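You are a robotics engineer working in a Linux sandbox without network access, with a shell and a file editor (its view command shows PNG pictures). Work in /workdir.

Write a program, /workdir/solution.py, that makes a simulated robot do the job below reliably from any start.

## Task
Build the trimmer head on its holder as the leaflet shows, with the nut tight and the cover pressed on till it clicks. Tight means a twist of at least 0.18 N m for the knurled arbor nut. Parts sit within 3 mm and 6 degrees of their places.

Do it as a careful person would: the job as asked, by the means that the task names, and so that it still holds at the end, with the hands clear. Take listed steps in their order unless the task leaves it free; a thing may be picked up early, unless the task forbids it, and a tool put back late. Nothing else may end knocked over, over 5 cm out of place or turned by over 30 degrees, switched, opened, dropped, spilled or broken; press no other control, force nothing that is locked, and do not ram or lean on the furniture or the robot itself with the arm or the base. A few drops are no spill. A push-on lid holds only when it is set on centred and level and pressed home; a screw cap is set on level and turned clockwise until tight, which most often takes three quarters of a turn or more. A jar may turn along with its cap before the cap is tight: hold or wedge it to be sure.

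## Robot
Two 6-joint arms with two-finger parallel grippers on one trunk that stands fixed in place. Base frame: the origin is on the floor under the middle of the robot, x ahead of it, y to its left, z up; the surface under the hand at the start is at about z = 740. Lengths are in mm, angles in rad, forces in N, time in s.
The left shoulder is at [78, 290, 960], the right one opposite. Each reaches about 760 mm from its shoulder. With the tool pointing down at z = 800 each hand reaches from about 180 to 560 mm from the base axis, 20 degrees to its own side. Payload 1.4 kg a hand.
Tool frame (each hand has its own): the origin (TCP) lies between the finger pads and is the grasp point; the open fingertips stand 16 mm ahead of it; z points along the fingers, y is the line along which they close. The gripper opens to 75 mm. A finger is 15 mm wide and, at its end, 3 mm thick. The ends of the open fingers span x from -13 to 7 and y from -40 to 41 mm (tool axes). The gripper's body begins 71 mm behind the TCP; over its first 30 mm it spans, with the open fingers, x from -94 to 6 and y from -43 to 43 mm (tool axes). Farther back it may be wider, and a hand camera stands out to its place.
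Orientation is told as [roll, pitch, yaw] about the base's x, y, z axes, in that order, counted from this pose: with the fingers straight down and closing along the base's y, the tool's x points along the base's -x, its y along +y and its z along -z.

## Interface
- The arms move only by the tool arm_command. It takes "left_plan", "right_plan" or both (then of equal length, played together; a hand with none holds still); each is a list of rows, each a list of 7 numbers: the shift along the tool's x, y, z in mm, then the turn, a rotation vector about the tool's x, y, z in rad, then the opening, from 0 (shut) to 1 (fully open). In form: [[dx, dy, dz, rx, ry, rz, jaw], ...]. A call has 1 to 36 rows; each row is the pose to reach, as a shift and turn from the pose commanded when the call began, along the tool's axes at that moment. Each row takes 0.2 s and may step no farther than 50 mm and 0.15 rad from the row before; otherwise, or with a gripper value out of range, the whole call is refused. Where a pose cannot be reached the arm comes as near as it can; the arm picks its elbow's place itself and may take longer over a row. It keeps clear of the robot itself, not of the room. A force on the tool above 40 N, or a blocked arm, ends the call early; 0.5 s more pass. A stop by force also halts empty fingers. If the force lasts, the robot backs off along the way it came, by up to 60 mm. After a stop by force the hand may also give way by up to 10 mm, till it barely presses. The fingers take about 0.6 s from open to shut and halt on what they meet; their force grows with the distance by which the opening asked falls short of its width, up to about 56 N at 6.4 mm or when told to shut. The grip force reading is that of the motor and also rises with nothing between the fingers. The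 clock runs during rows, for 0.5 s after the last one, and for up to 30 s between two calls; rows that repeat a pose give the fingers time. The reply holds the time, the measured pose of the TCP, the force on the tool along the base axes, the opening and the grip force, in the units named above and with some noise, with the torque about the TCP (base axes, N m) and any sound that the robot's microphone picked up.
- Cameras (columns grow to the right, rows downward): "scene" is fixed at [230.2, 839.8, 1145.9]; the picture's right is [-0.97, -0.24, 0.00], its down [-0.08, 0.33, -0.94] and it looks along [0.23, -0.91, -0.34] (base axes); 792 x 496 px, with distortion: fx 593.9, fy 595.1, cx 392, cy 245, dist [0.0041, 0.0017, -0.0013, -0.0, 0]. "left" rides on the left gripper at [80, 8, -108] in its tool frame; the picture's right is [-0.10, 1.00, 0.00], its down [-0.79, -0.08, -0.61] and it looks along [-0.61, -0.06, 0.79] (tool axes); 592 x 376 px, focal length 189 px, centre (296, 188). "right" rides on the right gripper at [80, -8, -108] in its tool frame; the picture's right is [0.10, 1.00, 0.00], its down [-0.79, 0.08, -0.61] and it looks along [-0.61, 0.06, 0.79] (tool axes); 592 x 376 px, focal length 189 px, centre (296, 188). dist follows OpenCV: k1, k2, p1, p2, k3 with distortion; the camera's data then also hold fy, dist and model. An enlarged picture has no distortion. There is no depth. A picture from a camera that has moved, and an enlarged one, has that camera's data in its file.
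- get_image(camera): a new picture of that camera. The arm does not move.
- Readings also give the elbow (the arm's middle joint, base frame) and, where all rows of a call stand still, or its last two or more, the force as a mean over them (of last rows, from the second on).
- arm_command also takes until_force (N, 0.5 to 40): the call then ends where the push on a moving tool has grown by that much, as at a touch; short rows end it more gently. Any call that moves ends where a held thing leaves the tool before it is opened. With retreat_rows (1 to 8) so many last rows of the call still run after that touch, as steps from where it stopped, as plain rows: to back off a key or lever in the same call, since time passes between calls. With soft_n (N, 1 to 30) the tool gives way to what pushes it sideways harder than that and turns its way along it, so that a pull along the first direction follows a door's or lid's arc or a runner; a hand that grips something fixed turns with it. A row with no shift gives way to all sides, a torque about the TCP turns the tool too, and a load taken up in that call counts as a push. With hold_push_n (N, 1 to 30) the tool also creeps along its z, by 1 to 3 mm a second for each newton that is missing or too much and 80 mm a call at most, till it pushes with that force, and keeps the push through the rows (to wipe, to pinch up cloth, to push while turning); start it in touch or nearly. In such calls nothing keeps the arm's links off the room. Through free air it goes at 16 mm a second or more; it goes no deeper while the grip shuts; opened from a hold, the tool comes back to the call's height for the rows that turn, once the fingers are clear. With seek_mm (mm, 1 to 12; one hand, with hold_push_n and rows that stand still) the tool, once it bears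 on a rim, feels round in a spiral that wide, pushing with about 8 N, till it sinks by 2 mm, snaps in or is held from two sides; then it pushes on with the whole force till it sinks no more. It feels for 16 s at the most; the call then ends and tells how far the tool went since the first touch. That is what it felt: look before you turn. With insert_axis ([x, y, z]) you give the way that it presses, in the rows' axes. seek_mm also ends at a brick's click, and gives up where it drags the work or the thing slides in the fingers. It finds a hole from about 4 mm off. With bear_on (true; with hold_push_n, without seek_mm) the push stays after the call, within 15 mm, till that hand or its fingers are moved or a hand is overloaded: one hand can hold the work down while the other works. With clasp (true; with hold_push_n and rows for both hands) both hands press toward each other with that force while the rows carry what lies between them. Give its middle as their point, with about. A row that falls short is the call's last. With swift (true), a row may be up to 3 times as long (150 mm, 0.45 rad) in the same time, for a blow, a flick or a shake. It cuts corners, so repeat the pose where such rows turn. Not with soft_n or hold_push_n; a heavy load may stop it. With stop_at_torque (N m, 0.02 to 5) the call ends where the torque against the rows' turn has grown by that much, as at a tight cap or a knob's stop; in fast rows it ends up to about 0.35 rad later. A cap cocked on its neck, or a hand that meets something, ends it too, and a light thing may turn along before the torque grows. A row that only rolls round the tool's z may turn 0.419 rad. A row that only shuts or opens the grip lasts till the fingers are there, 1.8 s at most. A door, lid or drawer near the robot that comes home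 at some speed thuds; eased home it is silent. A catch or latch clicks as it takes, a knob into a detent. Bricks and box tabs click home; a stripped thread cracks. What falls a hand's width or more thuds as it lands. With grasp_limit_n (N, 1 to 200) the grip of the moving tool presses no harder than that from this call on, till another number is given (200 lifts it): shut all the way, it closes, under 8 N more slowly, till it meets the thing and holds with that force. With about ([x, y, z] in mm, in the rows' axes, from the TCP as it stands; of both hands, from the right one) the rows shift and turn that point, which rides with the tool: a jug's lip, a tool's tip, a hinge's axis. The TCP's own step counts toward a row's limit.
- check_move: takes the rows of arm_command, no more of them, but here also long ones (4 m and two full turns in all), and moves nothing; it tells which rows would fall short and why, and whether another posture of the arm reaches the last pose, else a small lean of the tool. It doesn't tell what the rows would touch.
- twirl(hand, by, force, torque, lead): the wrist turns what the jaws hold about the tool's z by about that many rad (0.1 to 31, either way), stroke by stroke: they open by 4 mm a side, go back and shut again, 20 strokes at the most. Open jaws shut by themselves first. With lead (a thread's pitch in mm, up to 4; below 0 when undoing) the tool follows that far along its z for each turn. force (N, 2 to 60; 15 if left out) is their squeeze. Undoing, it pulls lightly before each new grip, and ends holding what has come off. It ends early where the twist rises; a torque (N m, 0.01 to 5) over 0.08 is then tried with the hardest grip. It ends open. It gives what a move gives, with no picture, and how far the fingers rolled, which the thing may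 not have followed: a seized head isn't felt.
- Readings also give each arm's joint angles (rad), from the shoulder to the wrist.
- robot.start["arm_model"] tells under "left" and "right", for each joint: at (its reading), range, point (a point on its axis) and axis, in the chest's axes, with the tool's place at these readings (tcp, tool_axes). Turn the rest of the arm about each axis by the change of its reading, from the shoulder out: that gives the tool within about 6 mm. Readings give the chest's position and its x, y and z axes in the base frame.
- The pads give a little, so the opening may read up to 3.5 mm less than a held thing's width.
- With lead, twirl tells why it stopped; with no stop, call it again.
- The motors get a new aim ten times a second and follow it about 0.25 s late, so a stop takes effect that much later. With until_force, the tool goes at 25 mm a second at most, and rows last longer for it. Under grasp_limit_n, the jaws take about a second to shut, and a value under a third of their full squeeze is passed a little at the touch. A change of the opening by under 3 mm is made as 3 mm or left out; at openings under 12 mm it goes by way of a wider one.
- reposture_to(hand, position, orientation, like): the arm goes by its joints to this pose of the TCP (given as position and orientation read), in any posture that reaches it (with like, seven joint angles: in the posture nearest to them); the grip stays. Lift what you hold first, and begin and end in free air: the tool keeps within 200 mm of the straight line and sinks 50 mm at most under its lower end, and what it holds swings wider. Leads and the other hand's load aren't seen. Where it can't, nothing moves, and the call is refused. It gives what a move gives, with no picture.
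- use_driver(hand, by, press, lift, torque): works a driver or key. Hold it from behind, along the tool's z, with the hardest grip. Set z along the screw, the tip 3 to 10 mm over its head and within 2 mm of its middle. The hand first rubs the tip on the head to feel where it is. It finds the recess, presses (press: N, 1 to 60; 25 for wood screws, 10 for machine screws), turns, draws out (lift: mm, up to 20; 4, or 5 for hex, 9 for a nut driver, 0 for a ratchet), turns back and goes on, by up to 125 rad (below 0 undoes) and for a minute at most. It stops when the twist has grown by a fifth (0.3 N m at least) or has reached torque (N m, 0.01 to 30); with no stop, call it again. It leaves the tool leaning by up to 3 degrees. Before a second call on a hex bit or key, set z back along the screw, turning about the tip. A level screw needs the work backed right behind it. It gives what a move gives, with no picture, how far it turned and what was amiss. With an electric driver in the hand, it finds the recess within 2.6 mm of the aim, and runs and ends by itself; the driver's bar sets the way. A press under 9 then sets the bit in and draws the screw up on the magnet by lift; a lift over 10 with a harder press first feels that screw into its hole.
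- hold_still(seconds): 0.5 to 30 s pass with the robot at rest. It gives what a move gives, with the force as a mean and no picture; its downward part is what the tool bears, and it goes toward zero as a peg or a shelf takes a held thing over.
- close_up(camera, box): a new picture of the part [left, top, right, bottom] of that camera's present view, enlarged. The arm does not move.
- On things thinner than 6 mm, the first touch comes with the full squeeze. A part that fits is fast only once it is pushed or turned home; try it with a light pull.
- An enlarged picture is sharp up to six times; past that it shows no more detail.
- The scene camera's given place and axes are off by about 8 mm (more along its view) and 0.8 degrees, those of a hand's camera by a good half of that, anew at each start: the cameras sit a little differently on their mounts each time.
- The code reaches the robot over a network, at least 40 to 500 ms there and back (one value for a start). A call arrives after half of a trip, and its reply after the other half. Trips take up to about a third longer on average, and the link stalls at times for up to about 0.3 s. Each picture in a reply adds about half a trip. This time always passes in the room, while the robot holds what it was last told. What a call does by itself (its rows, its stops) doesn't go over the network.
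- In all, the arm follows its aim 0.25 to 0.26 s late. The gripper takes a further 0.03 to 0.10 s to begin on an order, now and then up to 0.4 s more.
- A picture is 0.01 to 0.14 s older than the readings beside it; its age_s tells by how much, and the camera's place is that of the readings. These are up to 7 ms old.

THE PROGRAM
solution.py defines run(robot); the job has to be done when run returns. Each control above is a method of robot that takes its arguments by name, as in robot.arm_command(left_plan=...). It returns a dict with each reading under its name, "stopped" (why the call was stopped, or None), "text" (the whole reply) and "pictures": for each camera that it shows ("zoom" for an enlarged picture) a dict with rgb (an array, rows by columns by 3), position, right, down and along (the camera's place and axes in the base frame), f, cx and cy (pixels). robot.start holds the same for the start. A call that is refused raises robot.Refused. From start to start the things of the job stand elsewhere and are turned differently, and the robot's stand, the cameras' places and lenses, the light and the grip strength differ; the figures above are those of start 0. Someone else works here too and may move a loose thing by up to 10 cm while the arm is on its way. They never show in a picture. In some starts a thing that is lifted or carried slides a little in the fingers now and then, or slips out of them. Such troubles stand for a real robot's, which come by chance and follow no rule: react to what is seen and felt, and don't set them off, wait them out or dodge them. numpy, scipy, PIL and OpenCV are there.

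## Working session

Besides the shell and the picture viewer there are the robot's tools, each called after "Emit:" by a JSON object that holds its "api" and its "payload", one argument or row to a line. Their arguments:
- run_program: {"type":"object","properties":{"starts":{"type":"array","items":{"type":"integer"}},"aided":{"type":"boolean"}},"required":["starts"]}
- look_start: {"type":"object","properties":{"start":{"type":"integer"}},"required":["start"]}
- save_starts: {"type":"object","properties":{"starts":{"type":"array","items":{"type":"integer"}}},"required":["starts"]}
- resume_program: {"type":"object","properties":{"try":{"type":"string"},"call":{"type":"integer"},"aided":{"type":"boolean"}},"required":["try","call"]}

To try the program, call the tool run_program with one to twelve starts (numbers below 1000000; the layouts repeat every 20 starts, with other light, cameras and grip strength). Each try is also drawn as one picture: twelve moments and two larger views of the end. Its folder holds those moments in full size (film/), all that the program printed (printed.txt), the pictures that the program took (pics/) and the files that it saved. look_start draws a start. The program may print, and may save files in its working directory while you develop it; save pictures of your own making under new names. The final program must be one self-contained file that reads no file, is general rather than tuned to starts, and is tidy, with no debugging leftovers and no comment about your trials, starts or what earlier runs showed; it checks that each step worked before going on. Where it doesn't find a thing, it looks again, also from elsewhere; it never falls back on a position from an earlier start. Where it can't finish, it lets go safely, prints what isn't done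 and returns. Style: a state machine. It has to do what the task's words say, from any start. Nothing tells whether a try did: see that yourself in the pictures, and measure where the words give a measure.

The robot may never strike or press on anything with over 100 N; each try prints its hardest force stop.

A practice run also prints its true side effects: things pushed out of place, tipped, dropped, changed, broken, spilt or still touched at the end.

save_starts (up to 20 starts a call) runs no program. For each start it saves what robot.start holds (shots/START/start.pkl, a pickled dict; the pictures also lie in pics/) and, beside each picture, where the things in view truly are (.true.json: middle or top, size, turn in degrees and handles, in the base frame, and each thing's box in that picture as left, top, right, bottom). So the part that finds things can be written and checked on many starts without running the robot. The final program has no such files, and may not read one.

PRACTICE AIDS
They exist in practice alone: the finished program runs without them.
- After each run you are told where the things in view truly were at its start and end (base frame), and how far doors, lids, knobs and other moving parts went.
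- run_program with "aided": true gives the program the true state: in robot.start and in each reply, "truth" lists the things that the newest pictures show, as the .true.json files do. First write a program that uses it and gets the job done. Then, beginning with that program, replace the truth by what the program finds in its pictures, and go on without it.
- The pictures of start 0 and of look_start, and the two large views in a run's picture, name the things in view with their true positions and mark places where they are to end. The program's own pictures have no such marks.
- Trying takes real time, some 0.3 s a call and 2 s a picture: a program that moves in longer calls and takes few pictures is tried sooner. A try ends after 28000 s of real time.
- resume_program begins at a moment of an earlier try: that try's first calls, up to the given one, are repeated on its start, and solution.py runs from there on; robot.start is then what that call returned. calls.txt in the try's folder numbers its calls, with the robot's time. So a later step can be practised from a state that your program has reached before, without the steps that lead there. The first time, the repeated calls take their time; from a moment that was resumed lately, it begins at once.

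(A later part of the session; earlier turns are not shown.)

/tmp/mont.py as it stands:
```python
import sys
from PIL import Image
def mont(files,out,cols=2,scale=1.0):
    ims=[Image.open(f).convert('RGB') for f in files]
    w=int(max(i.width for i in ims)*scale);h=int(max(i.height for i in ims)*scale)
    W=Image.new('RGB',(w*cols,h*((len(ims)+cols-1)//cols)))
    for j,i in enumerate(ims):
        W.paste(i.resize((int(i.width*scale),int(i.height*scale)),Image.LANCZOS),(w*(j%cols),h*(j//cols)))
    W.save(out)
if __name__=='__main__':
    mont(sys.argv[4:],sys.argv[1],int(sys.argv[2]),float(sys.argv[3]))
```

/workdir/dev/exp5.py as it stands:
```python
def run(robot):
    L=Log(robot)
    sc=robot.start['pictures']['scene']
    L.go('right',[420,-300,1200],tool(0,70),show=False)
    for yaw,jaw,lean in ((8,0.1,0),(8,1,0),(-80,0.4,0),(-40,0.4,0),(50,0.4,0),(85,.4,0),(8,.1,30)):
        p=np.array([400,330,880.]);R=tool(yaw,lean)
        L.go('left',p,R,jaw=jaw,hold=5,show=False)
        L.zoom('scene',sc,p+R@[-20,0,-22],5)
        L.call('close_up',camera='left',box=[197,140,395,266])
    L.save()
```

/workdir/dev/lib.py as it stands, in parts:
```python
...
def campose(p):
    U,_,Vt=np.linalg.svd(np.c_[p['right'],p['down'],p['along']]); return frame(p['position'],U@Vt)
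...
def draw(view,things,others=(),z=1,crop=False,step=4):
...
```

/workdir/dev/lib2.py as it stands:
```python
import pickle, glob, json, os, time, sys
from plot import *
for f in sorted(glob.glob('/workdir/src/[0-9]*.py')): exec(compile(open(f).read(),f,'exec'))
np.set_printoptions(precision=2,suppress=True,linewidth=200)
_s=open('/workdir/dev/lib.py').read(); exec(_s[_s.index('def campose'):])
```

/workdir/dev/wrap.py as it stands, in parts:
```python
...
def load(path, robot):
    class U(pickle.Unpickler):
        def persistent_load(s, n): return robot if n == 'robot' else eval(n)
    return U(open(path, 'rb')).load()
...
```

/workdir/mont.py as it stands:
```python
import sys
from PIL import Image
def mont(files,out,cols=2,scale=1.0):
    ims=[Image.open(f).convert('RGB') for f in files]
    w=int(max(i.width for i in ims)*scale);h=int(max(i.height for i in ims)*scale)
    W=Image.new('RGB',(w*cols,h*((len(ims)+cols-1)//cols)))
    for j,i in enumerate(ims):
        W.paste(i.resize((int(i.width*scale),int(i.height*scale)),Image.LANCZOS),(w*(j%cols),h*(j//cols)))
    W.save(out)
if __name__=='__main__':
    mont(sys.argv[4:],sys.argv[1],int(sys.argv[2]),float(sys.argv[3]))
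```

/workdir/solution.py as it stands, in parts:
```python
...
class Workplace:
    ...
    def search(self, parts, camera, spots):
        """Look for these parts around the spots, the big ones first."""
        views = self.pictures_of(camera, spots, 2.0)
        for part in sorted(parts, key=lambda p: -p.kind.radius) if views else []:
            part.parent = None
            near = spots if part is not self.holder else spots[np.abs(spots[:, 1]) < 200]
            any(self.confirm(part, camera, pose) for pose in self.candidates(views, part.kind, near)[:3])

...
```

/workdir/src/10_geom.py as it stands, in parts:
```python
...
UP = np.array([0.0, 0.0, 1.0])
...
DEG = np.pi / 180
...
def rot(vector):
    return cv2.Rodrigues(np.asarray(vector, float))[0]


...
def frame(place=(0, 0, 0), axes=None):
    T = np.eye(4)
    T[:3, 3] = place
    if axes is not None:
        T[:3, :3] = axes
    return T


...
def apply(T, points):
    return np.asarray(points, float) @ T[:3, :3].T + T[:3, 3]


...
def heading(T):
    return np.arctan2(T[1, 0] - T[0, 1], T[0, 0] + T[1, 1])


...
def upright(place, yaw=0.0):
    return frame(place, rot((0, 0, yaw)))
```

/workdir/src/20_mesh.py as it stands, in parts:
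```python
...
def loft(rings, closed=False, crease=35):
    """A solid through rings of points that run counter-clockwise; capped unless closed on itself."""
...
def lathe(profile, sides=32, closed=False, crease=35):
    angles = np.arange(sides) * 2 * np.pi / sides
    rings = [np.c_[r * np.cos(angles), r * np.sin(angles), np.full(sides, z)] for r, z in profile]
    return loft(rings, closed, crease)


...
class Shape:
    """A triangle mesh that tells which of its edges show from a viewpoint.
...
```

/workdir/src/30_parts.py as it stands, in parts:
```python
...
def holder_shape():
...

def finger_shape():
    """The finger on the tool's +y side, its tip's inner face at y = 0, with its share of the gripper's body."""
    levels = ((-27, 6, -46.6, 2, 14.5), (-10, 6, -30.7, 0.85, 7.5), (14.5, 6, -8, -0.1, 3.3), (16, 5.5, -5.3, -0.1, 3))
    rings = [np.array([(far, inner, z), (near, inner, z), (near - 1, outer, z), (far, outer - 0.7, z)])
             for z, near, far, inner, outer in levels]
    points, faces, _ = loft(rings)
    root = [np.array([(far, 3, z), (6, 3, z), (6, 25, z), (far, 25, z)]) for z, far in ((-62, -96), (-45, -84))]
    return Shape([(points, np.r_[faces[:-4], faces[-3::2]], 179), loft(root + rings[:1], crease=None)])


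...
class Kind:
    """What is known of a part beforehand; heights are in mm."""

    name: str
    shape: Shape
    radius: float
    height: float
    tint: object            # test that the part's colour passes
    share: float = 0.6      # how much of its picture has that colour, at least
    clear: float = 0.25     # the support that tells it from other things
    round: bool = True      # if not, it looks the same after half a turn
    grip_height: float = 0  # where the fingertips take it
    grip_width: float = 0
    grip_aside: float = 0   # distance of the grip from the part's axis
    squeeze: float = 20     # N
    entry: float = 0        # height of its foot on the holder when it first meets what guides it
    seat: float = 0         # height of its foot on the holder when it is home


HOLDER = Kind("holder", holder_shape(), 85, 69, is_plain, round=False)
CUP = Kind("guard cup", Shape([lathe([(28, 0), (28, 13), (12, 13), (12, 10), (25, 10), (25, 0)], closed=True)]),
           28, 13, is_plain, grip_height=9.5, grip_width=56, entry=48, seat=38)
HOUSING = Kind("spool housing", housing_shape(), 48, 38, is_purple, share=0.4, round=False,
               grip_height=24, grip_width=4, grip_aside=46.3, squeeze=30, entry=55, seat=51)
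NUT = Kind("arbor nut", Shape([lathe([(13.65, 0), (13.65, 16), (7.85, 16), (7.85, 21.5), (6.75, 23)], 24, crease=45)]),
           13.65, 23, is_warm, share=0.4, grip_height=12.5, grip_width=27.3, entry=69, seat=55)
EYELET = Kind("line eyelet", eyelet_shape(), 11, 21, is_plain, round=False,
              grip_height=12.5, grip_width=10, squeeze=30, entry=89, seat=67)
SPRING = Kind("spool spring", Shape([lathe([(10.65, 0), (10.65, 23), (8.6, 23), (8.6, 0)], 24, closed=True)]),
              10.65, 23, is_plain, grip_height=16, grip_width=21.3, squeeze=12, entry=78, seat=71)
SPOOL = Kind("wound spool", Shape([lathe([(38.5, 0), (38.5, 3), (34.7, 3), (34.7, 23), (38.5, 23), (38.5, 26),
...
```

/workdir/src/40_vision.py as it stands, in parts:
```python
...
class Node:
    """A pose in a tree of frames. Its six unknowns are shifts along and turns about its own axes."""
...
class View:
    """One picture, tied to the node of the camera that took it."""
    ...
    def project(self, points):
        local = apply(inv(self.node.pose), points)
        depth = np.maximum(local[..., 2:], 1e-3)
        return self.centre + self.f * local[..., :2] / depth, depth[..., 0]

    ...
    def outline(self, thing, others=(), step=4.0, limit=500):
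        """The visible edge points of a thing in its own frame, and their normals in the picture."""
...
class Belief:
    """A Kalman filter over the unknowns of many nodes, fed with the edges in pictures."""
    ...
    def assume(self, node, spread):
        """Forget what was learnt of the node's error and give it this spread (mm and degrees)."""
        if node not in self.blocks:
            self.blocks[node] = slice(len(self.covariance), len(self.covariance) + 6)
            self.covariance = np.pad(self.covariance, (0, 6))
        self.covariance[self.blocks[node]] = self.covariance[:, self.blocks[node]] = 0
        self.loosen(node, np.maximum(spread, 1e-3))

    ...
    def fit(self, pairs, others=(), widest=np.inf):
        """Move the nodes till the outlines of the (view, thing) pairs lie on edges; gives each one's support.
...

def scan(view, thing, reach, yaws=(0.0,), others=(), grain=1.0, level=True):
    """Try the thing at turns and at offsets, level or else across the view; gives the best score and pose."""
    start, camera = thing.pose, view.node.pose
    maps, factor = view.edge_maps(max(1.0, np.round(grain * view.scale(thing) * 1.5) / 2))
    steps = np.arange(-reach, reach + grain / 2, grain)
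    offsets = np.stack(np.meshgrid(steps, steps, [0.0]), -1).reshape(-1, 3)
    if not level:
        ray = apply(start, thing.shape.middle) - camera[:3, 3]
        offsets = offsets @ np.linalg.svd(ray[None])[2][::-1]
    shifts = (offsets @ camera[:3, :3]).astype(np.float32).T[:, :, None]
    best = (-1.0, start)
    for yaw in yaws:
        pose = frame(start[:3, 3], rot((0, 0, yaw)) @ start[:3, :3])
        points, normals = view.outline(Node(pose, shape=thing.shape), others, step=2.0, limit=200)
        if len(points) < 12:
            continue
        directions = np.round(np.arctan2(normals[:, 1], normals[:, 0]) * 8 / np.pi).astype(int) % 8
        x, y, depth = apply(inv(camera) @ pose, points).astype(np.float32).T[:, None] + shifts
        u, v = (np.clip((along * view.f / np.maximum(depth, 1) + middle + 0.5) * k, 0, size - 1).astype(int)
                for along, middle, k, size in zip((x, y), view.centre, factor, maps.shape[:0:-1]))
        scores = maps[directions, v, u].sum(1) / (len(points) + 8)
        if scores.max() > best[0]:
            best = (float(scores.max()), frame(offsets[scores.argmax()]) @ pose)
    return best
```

View /tmp/m.png

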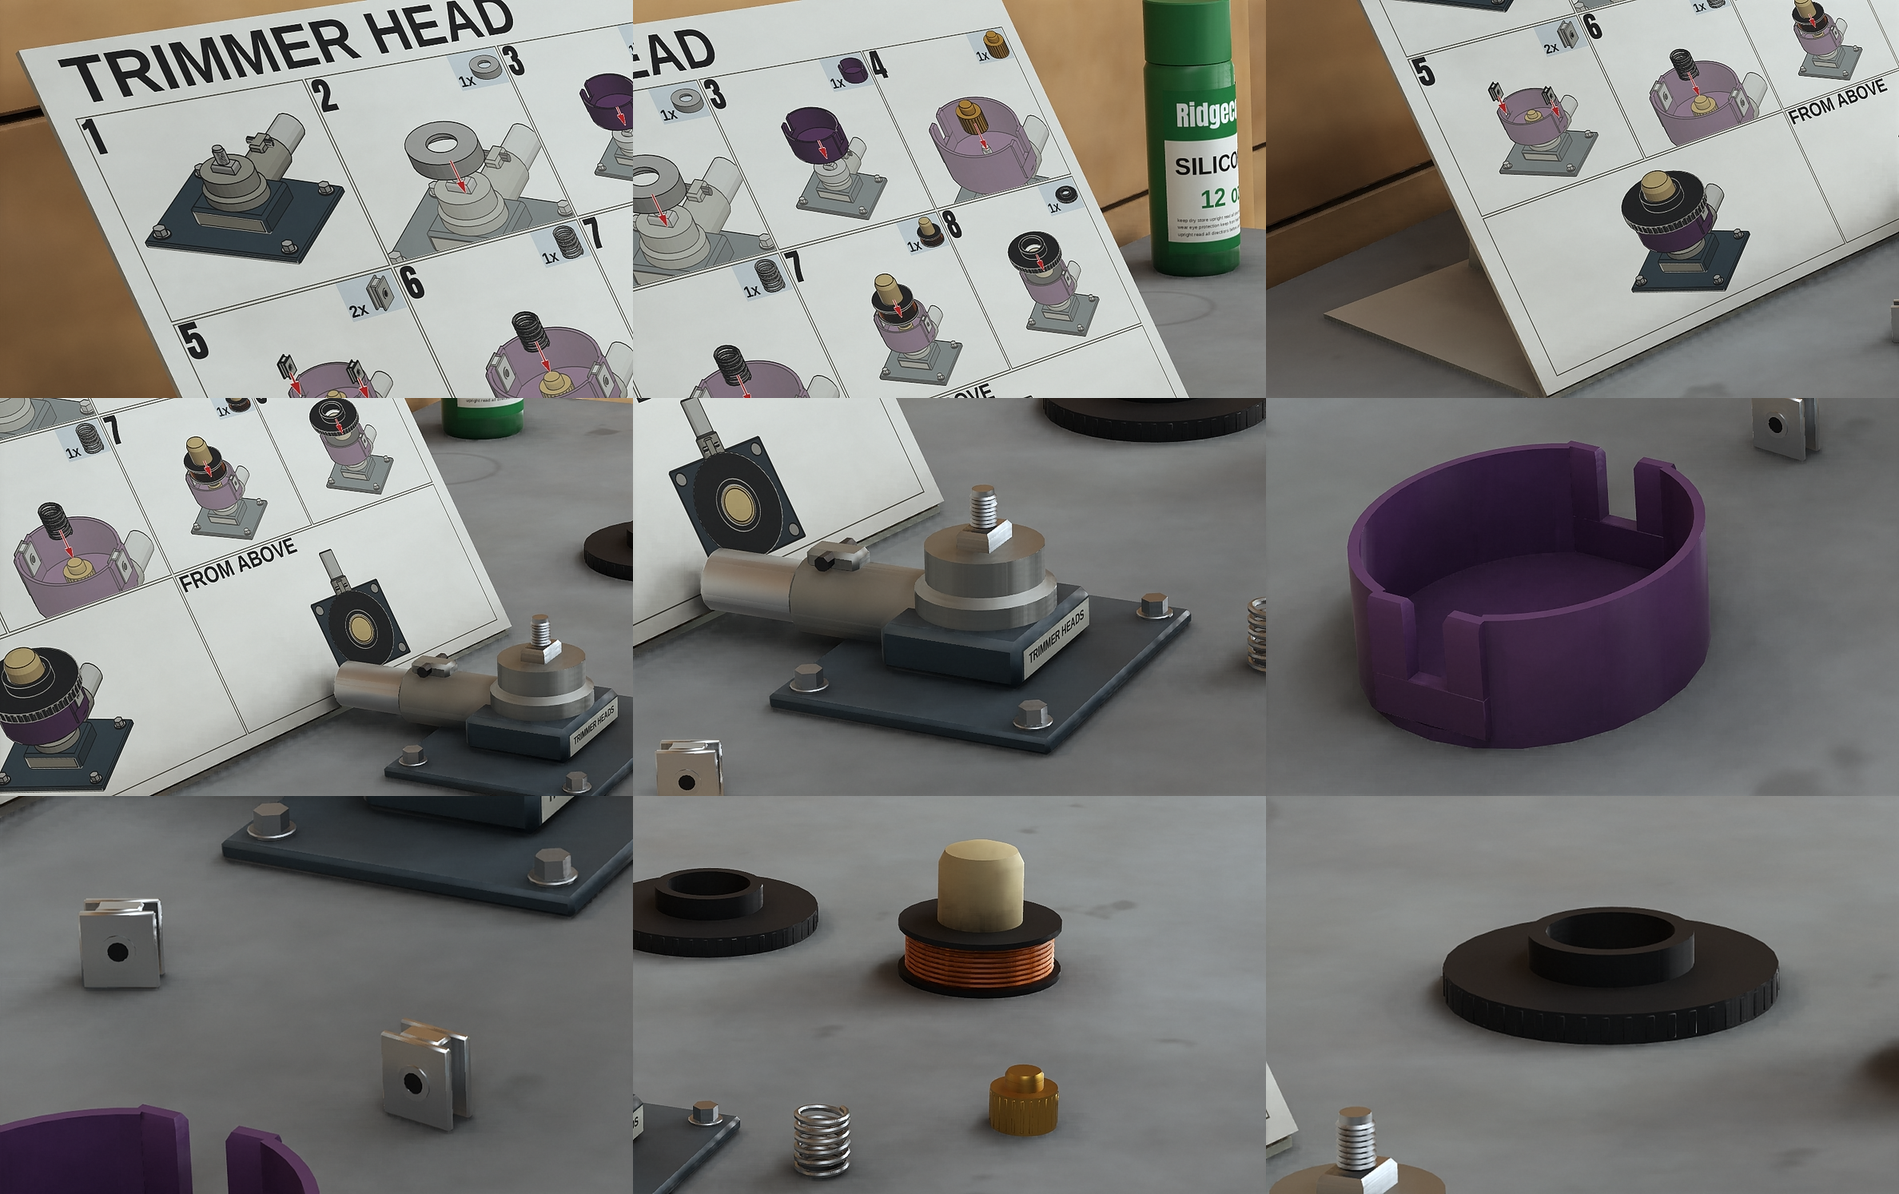

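```bash
cd /workdir; cat dev/t14.py; cat dev/exp6.py | head -40; ls runs/010_start20/pics runs/008_start1/pics runs/009_start1/pics| head -120; grep -n -i spring dev/shapes_par.py dev/shapefit.py
```

```text
from lib2 import *
KN={'guard cup':CUP,'spool housing':HOUSING,'line eyelet':EYELET,'spool spring':SPRING,'wound spool':SPOOL,'knurled arbor nut':NUT,'spool cover':COVER}
for d in sorted(glob.glob('../runs/010_*')):
    log=load_run(d); truth=log[0][2]['truth']; t0=time.time()
    truth=json.load(open('../shots/%d/pics/000_scene.true.json'%(int(d.split('start')[1])%20)))['things']
    cam=Node(campose(log[0][3]['scene'])); views=[View(rgb(p['zoom']),cam) for n,kw,r,p in log if n=='close_up' and kw['camera']=='scene']
    out=[]; known=[]
    for kind in (HOLDER,HOUSING,SPOOL,COVER,CUP,NUT,EYELET,SPRING):
        c=[]
        for x in range(300,750,60):
            for y in range(-420,421,60):
                n=Node(upright((x,y,740)),shape=kind.shape)
                v=min(views,key=lambda v:np.abs(v.project(n.pose[:3,3])[0]/v.size-.5).max())
                if not v.within(v.project(n.pose[:3,3])[0]): continue
                if kind is HOLDER and (abs(x-550)>100 or abs(y)>130): continue
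                yaws=[0] if kind.round else np.arange(-20,21,10)*DEG if kind is HOLDER else np.arange(6)*np.pi/6
                s,T=scan(v,n,30,yaws,known,grain=1.5)
                if s>0 and not any(k.shape.hides(apply(inv(k.pose),cam.pose[:3,3]),apply(inv(k.pose)@T,[kind.shape.middle]))[0] or np.linalg.norm((T-k.pose)[:2,3])<k.r+kind.radius for k in known): c.append((s,T,v.tinted(kind,T)))
        c.sort(key=lambda a:-a[0]); 
        tr=[np.array(t['centre'][:2]) for t in truth if KN.get(t['name']) is kind] or [np.array([551,0])]
        ok=lambda T:min(np.linalg.norm(T[:2,3]-t) for t in tr)<(65 if kind.radius>20 else 55)
        u=[]
        for a in c:
            if a[2]>0.15 and all(np.linalg.norm((a[1]-b[1])[:2,3])>25 for b in u): u.append(a)
        out.append(kind.name.split()[-1][:4]+' '+' '.join('%s%d/%d'%('*'*int(ok(T)),s*100,t*10) for s,T,t in u[:3+(kind is EYELET)]))
        for s,T,t in [a for a in u[:4] if ok(a[1])][:len(tr)]: k=Node(T,shape=kind.shape); k.r=min(kind.radius,60); known.append(k)
    print(d[-2:],'%.0fs'%(time.time()-t0),' | '.join(out))
def run(robot):
    L=Log(robot); h='right'
    R=tool(25,35); p=np.array([500,-90,800.])
    truth=[np.array(t['centre']) for t in robot.start['truth']]
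    p=max((np.array([60+575*np.cos(a),-300+575*np.sin(a),800]) for a in np.radians(np.arange(-14,22,2))),key=lambda p:min(np.linalg.norm((p-t)[:2]) for t in truth))
    R=tool(np.degrees(np.arctan2(p[1]+300,p[0]-60)),35); print(p)
    L.call('reposture_to',hand=h,position=(p+[0,0,80]).tolist(),orientation=Rot.from_matrix(R@DOWN).as_euler('xyz').tolist()); L.cmd[h]=(p+[0,0,80],R)
    L.go(h,p,R,jaw=0.0,hold=5,show=False)
    for k in range(40):
        r=L.go(h,p-[0,0,4*k],R,jaw=0.0,hold=3,show=False)
        if r is None or r['stopped'] or r[h+'_wrist_force'][2]>28: break
    print(k,r['text'][:300])
    for j in range(k,-1,-3): L.go(h,p-[0,0,4*j],R,jaw=0.0,hold=3,show=False)
    r=L.go(h,p-[0,0,100],R,jaw=0,step=5,hold=0,until_force=8,show=False); print(r['text'][:400])
    for k in range(3):
        r=L.call('arm_command',right_plan=[[0,0,0,0,0,0,0]]*3); print(r[h+'_position'],r[h+'_wrist_force'])
    r=L.call('arm_command',right_plan=[list(R.T@[0,0,30.])+[0,0,0,0]]*4); print(r[h+'_position'],r[h+'_wrist_force'])
    L.save()
runs/008_start1/pics:
000_left.json
000_left.png
000_right.json
000_right.png
000_scene.json
000_scene.png
004_zoom.json
004_zoom.png
005_zoom.json
005_zoom.png
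007_zoom.json
007_zoom.png
008_zoom.json
008_zoom.png
011_zoom.json
011_zoom.png
012_zoom.json
012_zoom.png
014_zoom.json
014_zoom.png
015_zoom.json
015_zoom.png
018_zoom.json
018_zoom.png
019_zoom.json
019_zoom.png
021_zoom.json
021_zoom.png
022_zoom.json
022_zoom.png
025_zoom.json
025_zoom.png
026_zoom.json
026_zoom.png

runs/009_start1/pics:
000_left.json
000_left.png
000_right.json
000_right.png
000_scene.json
000_scene.png

runs/010_start20/pics:
000_left.json
000_left.png
000_right.json
000_right.png
000_scene.json
000_scene.png
003_scene.json
003_scene.png
004_zoom.json
004_zoom.png
005_zoom.json
005_zoom.png
006_zoom.json
006_zoom.png
010_left.json
010_left.png
011_zoom.json
011_zoom.png
017_right.json
017_right.png
018_zoom.json
018_zoom.png
dev/shapes_par.py:8:spring=dict(r=10.6,ri=8.5,h=22.5),
dev/shapes_par.py:47:def spring(p):
dev/shapes_par.py:55:MAKE=dict(holder=holder,cup=cup,housing=housing,eyelet=eyelet,spring=spring,spool=spool,nut=nut,cover=cover)
dev/shapes_par.py:56:NAMES={'guard cup':'cup','spool housing':'housing','line eyelet':'eyelet','spool spring':'spring','wound spool':'spool','knurled arbor nut':'nut','spool cover':'cover'}
```

```bash
cd /workdir; ls runs/012_start3/pics | head -40; python mont.py /tmp/m.png 3 0.8 runs/012_start3/pics/013_zoom.png runs/012_start3/pics/014_zoom.png runs/012_start3/v003.jpg runs/012_start3/v007.jpg runs/012_start3/pics/089_zoom.png runs/012_start3/pics/037_zoom.png
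```

```text
000_left.json
000_left.png
000_right.json
000_right.png
000_scene.json
000_scene.png
003_zoom.json
003_zoom.png
004_zoom.json
004_zoom.png
005_zoom.json
005_zoom.png
006_zoom.json
006_zoom.png
007_zoom.json
007_zoom.png
009_zoom.json
009_zoom.png
010_zoom.json
010_zoom.png
012_zoom.json
012_zoom.png
013_zoom.json
013_zoom.png
014_zoom.json
014_zoom.png
015_zoom.json
015_zoom.png
017_zoom.json
017_zoom.png
019_zoom.json
019_zoom.png
020_zoom.json
020_zoom.png
021_zoom.json
021_zoom.png
024_zoom.json
024_zoom.png
025_zoom.json
025_zoom.pngTraceback (most recent call last):
  File "/workdir/mont.py", line 11, in <module>
    mont(sys.argv[4:],sys.argv[1],int(sys.argv[2]),float(sys.argv[3]))
    ~~~~^^^^^^^^^^^^^^^^^^^^^^^^^^^^^^^^^^^^^^^^^^^^^^^^^^^^^^^^^^^^^^
  File "/workdir/mont.py", line 4, in mont
    ims=[Image.open(f).convert('RGB') for f in files]
         ~~~~~~~~~~^^^
    fp = builtins.open(filename, "rb")
FileNotFoundError: [Errno 2] No such file or directory: 'runs/012_start3/pics/089_zoom.png'
```

View /tmp/m.png

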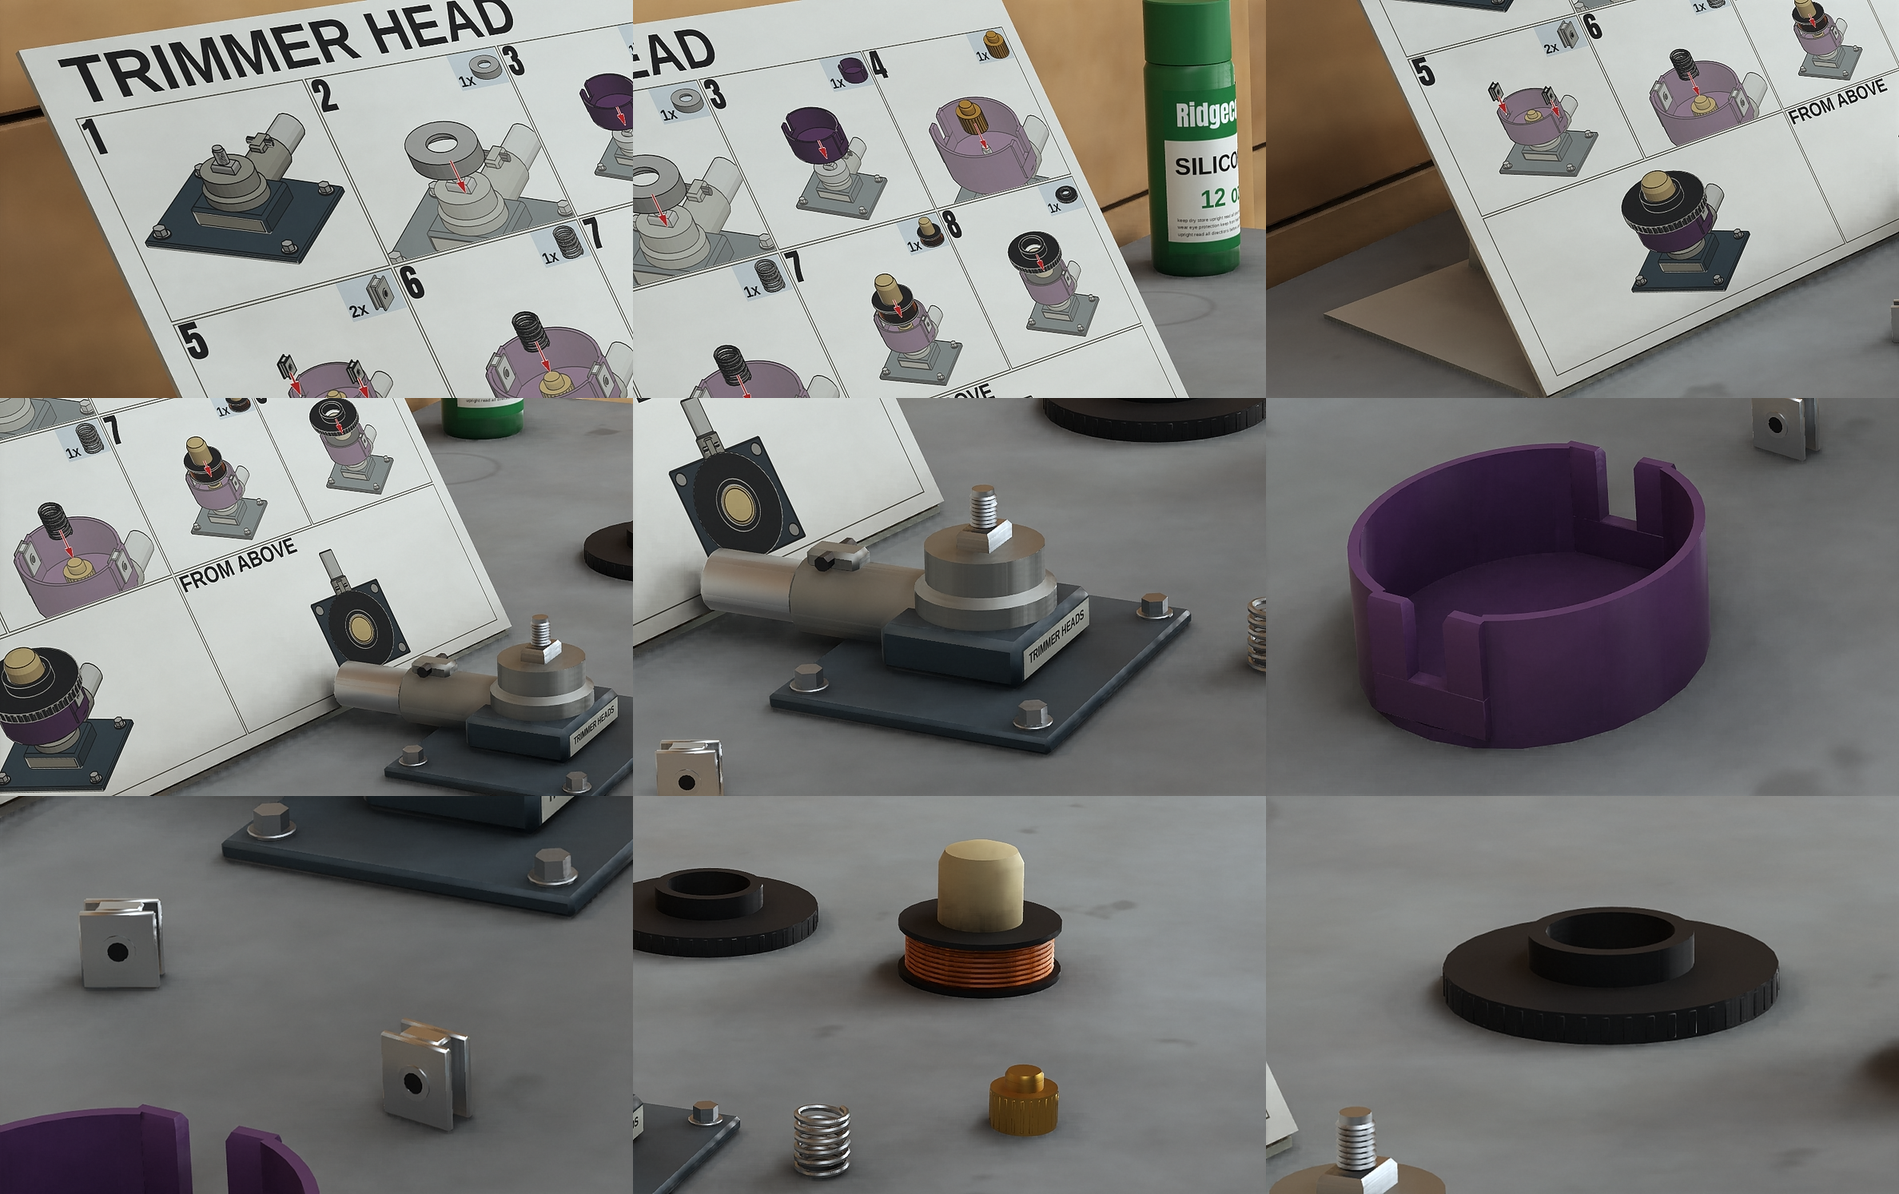

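```bash
cd /workdir; python mont.py /tmp/m.png 2 0.8 runs/012_start3/pics/013_zoom.png runs/012_start3/pics/014_zoom.png runs/012_start3/v003.jpg runs/012_start3/v007.jpg && echo ok; cat runs/012_start3/pics/013_zoom.json; sed -n 40,54p dev/shapes_par.py; grep -n "spring" dev/exp4.py dev/exp5.py dev/exp3.py | head
```

```text
ok
{"position": [119.9, 844.7, 1142.2], "right": [-0.9292, -0.3696, 0.0], "down": [-0.1065, 0.2677, -0.9576], "along": [0.354, -0.8898, -0.2881], "f": 3992.7, "cx": 216.4, "cy": -384.6, "age_s": 0.108}    ear=np.array([(p['sw'],p['sz']),(p['pw'],p['sz']),(p['pw'],p['ph']),(p['sw']+p['ch'],p['ph']),(p['sw'],p['ph']-2*p['ch'])])
    th=p['po']-p['pi']
    side=[wall,placed(prism(ear,0,th,50),X),placed(prism((ear*[-1,1])[::-1],0,th,50),X),placed(prism(oblong(p['pw'],(p['sz']-p['p0'])/2)+[0,(p['sz']+p['p0'])/2],0,th),X)]
    return [floor,disc]+side+[placed(s,turn(z=np.pi)) for s in side]
def eyelet(p):
    fl=[placed(prism(oblong(p['t']/2,p['y']),0,p['h']),shift(s*(p['x']-p['t']/2))) for s in (1,-1)]
    return fl+[prism(oblong(p['x']-p['t'],p['cy']),0.5,p['ct'])]+[placed(lathe([(p['hr'],-p['x']-p['bo']),(p['hr'],p['x']+p['bo'])],12),shift(z=p['hz'])@turn(y=np.pi/2))]
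def spring(p):
    return [lathe([(p['r'],0),(p['r'],p['h']),(p['ri'],p['h']),(p['ri'],0)],24,closed=True)]
def spool(p):
    return [lathe([(p['r'],0),(p['r'],p['t']),(p['lr'],p['t']),(p['lr'],p['z1']),(p['r'],p['z1']),(p['r'],p['z2']),(p['kr'],p['z2']),(p['kr'],p['kz']),(p['kt'],p['h'])],crease=45)]
def nut(p):
    return [lathe([(p['r'],0),(p['r'],p['z']),(p['br'],p['z']),(p['br'],p['bz']),(p['bt'],p['h'])],24,crease=45)]
def cover(p):
    return [lathe([(p['r'],0),(p['r'],p['z']),(p['cr'],p['z']),(p['cr'],p['h']),(p['ci'],p['h']),(p['ci'],p['iz']),(50,p['iz']),(50,0)],closed=True)]
```

View /tmp/m.png

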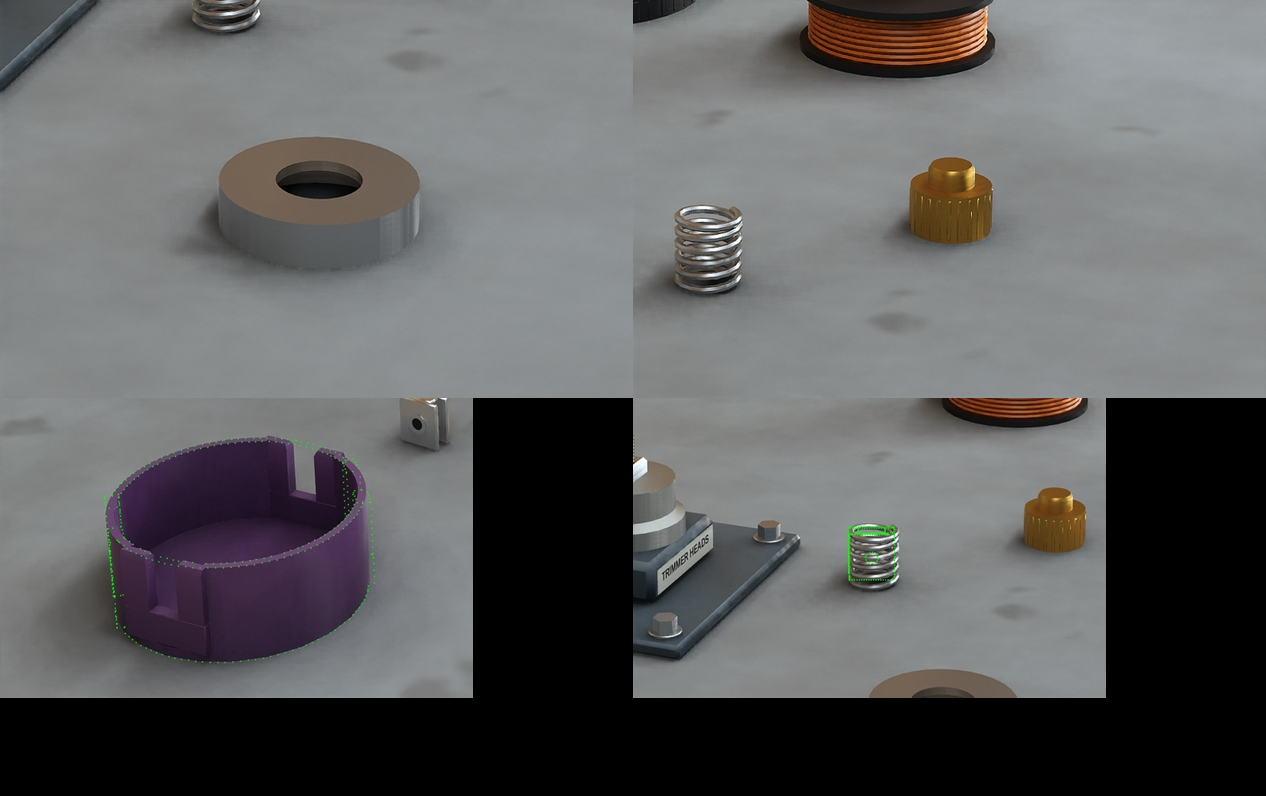

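```bash
cd /workdir; python - <<'E'
import cv2,numpy as np
a=cv2.imread('runs/012_start3/pics/014_zoom.png')[245:380,40:150]
b=cv2.imread('runs/002_start3/pics/008_zoom.png')[365:490,185:295]
b=cv2.resize(b,(110,125)); b=np.pad(b,((0,10),(0,0),(0,0)))
cv2.imwrite('/tmp/m.png',cv2.resize(np.hstack([a,b]),None,fx=5,fy=5,interpolation=cv2.INTER_CUBIC))
E
grep -n "spring\|runs/" dev/t9.py dev/shapefit.py dev/base.py | head -20
```

```text
dev/t9.py:5:log=load_run('../runs/008_start1'); sc=Node(campose(log[0][3]['scene'])); ims=[];k=0
```

View /tmp/m.png

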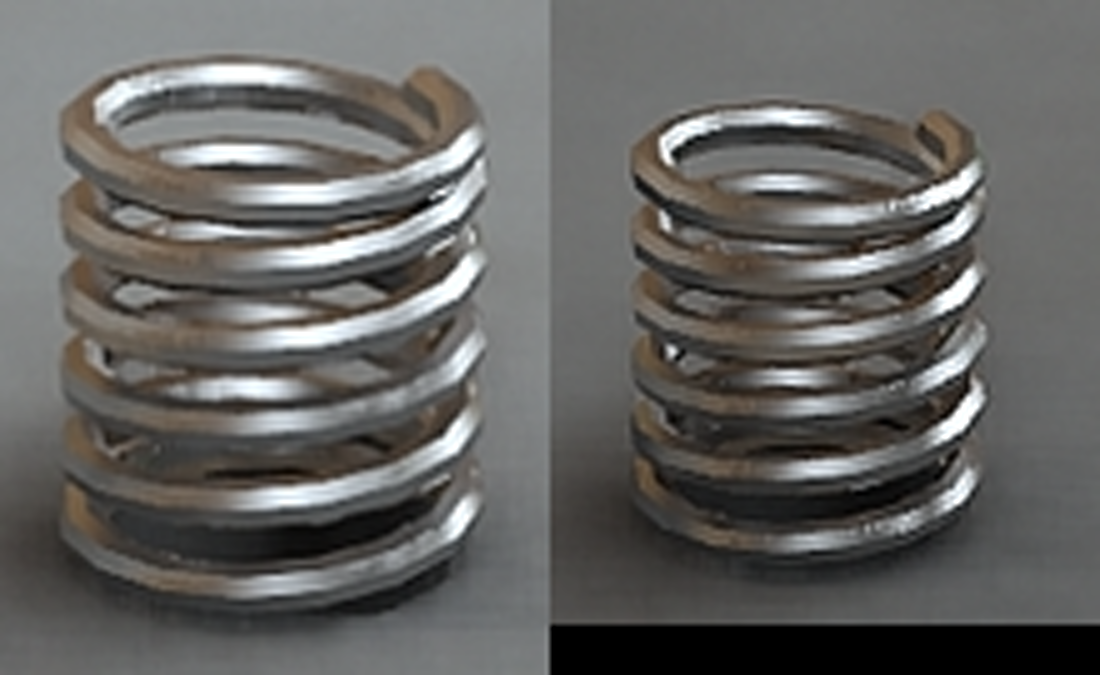

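```bash
cd /workdir; python - <<'E'
import re
p='src/30_parts.py'; s=open(p).read()
s=s.replace('''def finger_shape():''','''def spring_shape():
    wire = np.array([(9.6 + 1.15 * np.sin(a), 0, 1.1 + 1.15 * np.cos(a)) for a in np.arange(6) * np.pi / 3])
    return Shape([loft([apply(upright(UP * 4.36 * np.clip(turns - 0.5, 0, 5), 2 * np.pi * turns), wire)
                        for turns in np.linspace(0, 6, 85)], crease=179)])


def finger_shape():''')
s=s.replace('''SPRING = Kind("spool spring", Shape([lathe([(10.65, 0), (10.65, 23), (8.6, 23), (8.6, 0)], 24, closed=True)]),
              10.65, 23, is_plain, grip_height=16,''','''SPRING = Kind("spool spring", spring_shape(), 10.7, 24, is_plain, period=2 * np.pi,
              grip_height=16,''')
s=s.replace('''    round: bool = True      # if not, it looks the same after half a turn
''','''    period: float = 0       # the turn after which it looks the same; 0 if it is round
''')
s=s.replace('round=False','period=np.pi')
s=s.replace('''HOLDER = Kind("holder", holder_shape(), 85, 69, is_plain, period=np.pi)''','''HOLDER = Kind("holder", holder_shape(), 85, 69, is_plain, period=2 * np.pi)''')
s=s.replace('''    seat: float = 0         # height of its foot on the holder when it is home
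''','''    seat: float = 0         # height of its foot on the holder when it is home

    @property
    def keyed(self):
        """Whether it only fits two ways round."""
        return self.period == np.pi

    def yaws(self, step):
        """The turns at which it has to be tried in a search."""
        return np.arange(0, self.period, step) if self.period else [0.0]
''')
open(p,'w').write(s)
p='src/40_vision.py'; s=open(p).read()
s=s.replace('''    best = (-1.0, start)
    for yaw in yaws:
        pose = frame(start[:3, 3], rot((0, 0, yaw)) @ start[:3, :3])
        points, normals = view.outline(Node(pose, shape=thing.shape), others, step=2.0, limit=200)
        if len(points) < 12:
            continue
        directions = np.round(np.arctan2(normals[:, 1], normals[:, 0]) * 8 / np.pi).astype(int) % 8
''','''    best, counts = (0.0, start), []
    for yaw in yaws:
        pose = frame(start[:3, 3], rot((0, 0, yaw)) @ start[:3, :3])
        points, normals = view.outline(Node(pose, shape=thing.shape), others, step=2.0, limit=200)
        counts.append(len(points))
        if len(points) < 12:
            continue
        directions = np.round(np.arctan2(normals[:, 1], normals[:, 0]) * 8 / np.pi).astype(int) % 8
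        weights = own_share(view.project(apply(pose, points))[0] * factor, normals)
''')
s=s.replace('''        scores = maps[directions, v, u].sum(1) / (len(points) + 8)
''','''        scores = maps[directions, v, u] @ weights
''')
s=s.replace('''            best = (float(scores.max()), frame(offsets[scores.argmax()]) @ pose)
    return best
''','''            best = (float(scores.max()), frame(offsets[scores.argmax()]) @ pose)
    return best[0] / (np.mean(counts) + 8), best[1]
''')
s=s.replace('''def scan(view''','''def own_share(pixels, normals):
    """Weights under which edges that fall on one line of the picture count only once."""
    gaps = pixels[:, None] - pixels
    distances = np.linalg.norm(gaps, axis=2)
    spacing = np.median(np.diagonal(distances, 1))
    across = np.sum(gaps * normals[:, None], axis=2)
    overlap = np.maximum(1 - distances / (2.5 * spacing + 1), 0) * np.exp(-across ** 2 / 2) * (normals @ normals.T) ** 4
    return np.minimum((2.5 + 1 / spacing) / overlap.sum(1), 1.2)


def scan(view''')
open(p,'w').write(s)
E
cat > dev/t18.py <<'E'
from lib2 import *
def load_view(f,node=None):
    p=json.load(open(f[:-3]+'json')); p['rgb']=cv2.imread(f)[...,::-1].copy()
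    return View(p,node or Node(campose(p)))
if __name__=='__main__':
  ims=[]
  for f,kind,xy in (('009',HOUSING,(496,297)),('010',HOUSING,(496,297)),('014',SPRING,(461,-57)),('015',SPRING,(461,-57)),('015',EYELET,(461,-57)),('017',SPRING,(594,132)),('017',EYELET,(594,132))):
    v=load_view('../runs/012_start3/pics/%s_zoom.png'%f)
    t0=time.time()
    print(f,kind.name,[int(100*scan(v,Node(upright((*xy,740),y),shape=kind.shape),8,[0],grain=.7)[0]) for y in kind.yaws(15*DEG)])
    s,T=scan(v,Node(upright((*xy,740)),shape=kind.shape),8,kind.yaws(15*DEG),grain=.7)
    n=Node(T,shape=kind.shape); b=Belief(); b.assume(n,(2,2,.1,.1,.1,8)); sup=b.fit([(v,n)],widest=2.5)
    print('  ',s,heading(T)/DEG,sup,heading(n.pose)/DEG,n.pose[:3,3],time.time()-t0)
    im=draw(v,[n],z=4 if kind.radius<20 else 1,crop=True,step=2); ims.append(cv2.resize(im,(int(im.shape[1]*400/im.shape[0]),400)))
  cv2.imwrite('/tmp/m.png',np.hstack(ims[1:5])[...,::-1])
E
cd dev; python t18.py
```

```text
009 spool housing [0, 0, 0, 0, 0, 0, 0, 0, 0, 0, 0, 0]
   0.0 0.0 [0.0] 0.0 [496. 297. 740.] 0.027309179306030273
010 spool housing [16, 18, 19, 19, 19, 19, 20, 18, 15, 16, 17, 15]
   0.21884155180957476 90.0 [0.36058678904951713] 87.85139015619659 [498.5  294.34 740.12] 0.3057112693786621
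014 spool spring [12, 11, 12, 11, 11, 13, 13, 13, 12, 12, 13, 12, 12, 13, 12, 13, 13, 13, 12, 13, 12, 12, 12, 12]
   0.13825917673876467 74.99999999999999 [0.3056569146362777] 75.63081171217735 [459.3  -54.78 740.01] 0.9382848739624023
015 spool spring [12, 11, 12, 11, 11, 13, 13, 13, 12, 12, 13, 12, 13, 13, 12, 13, 13, 14, 13, 13, 12, 12, 12, 12]
   0.14233567369128305 -105.00000000000004 [0.35500648502226223] -106.10822150337212 [460.9  -59.34 740.  ] 0.8584780693054199
015 line eyelet [6, 4, 4, 4, 7, 7, 8, 7, 8, 8, 7, 6]
   0.0819764423211152 90.0 [0.2240380683783208] 101.20453074247233 [460.79 -59.83 739.99] 0.14898920059204102
017 spool spring [4, 4, 5, 4, 5, 5, 4, 5, 5, 5, 5, 4, 5, 4, 5, 5, 5, 4, 4, 5, 4, 5, 4, 4]
   0.057934237641702406 -150.00000000000003 [0.09544192637440833] -150.2215495332924 [595.59 129.61 740.01] 0.8466002941131592
017 line eyelet [5, 5, 6, 6, 6, 7, 11, 16, 14, 11, 7, 8]
   0.15493205455667838 105.0 [0.4455006643948357] 112.34841929124224 [597.97 125.25 739.99] 0.15752053260803223
```

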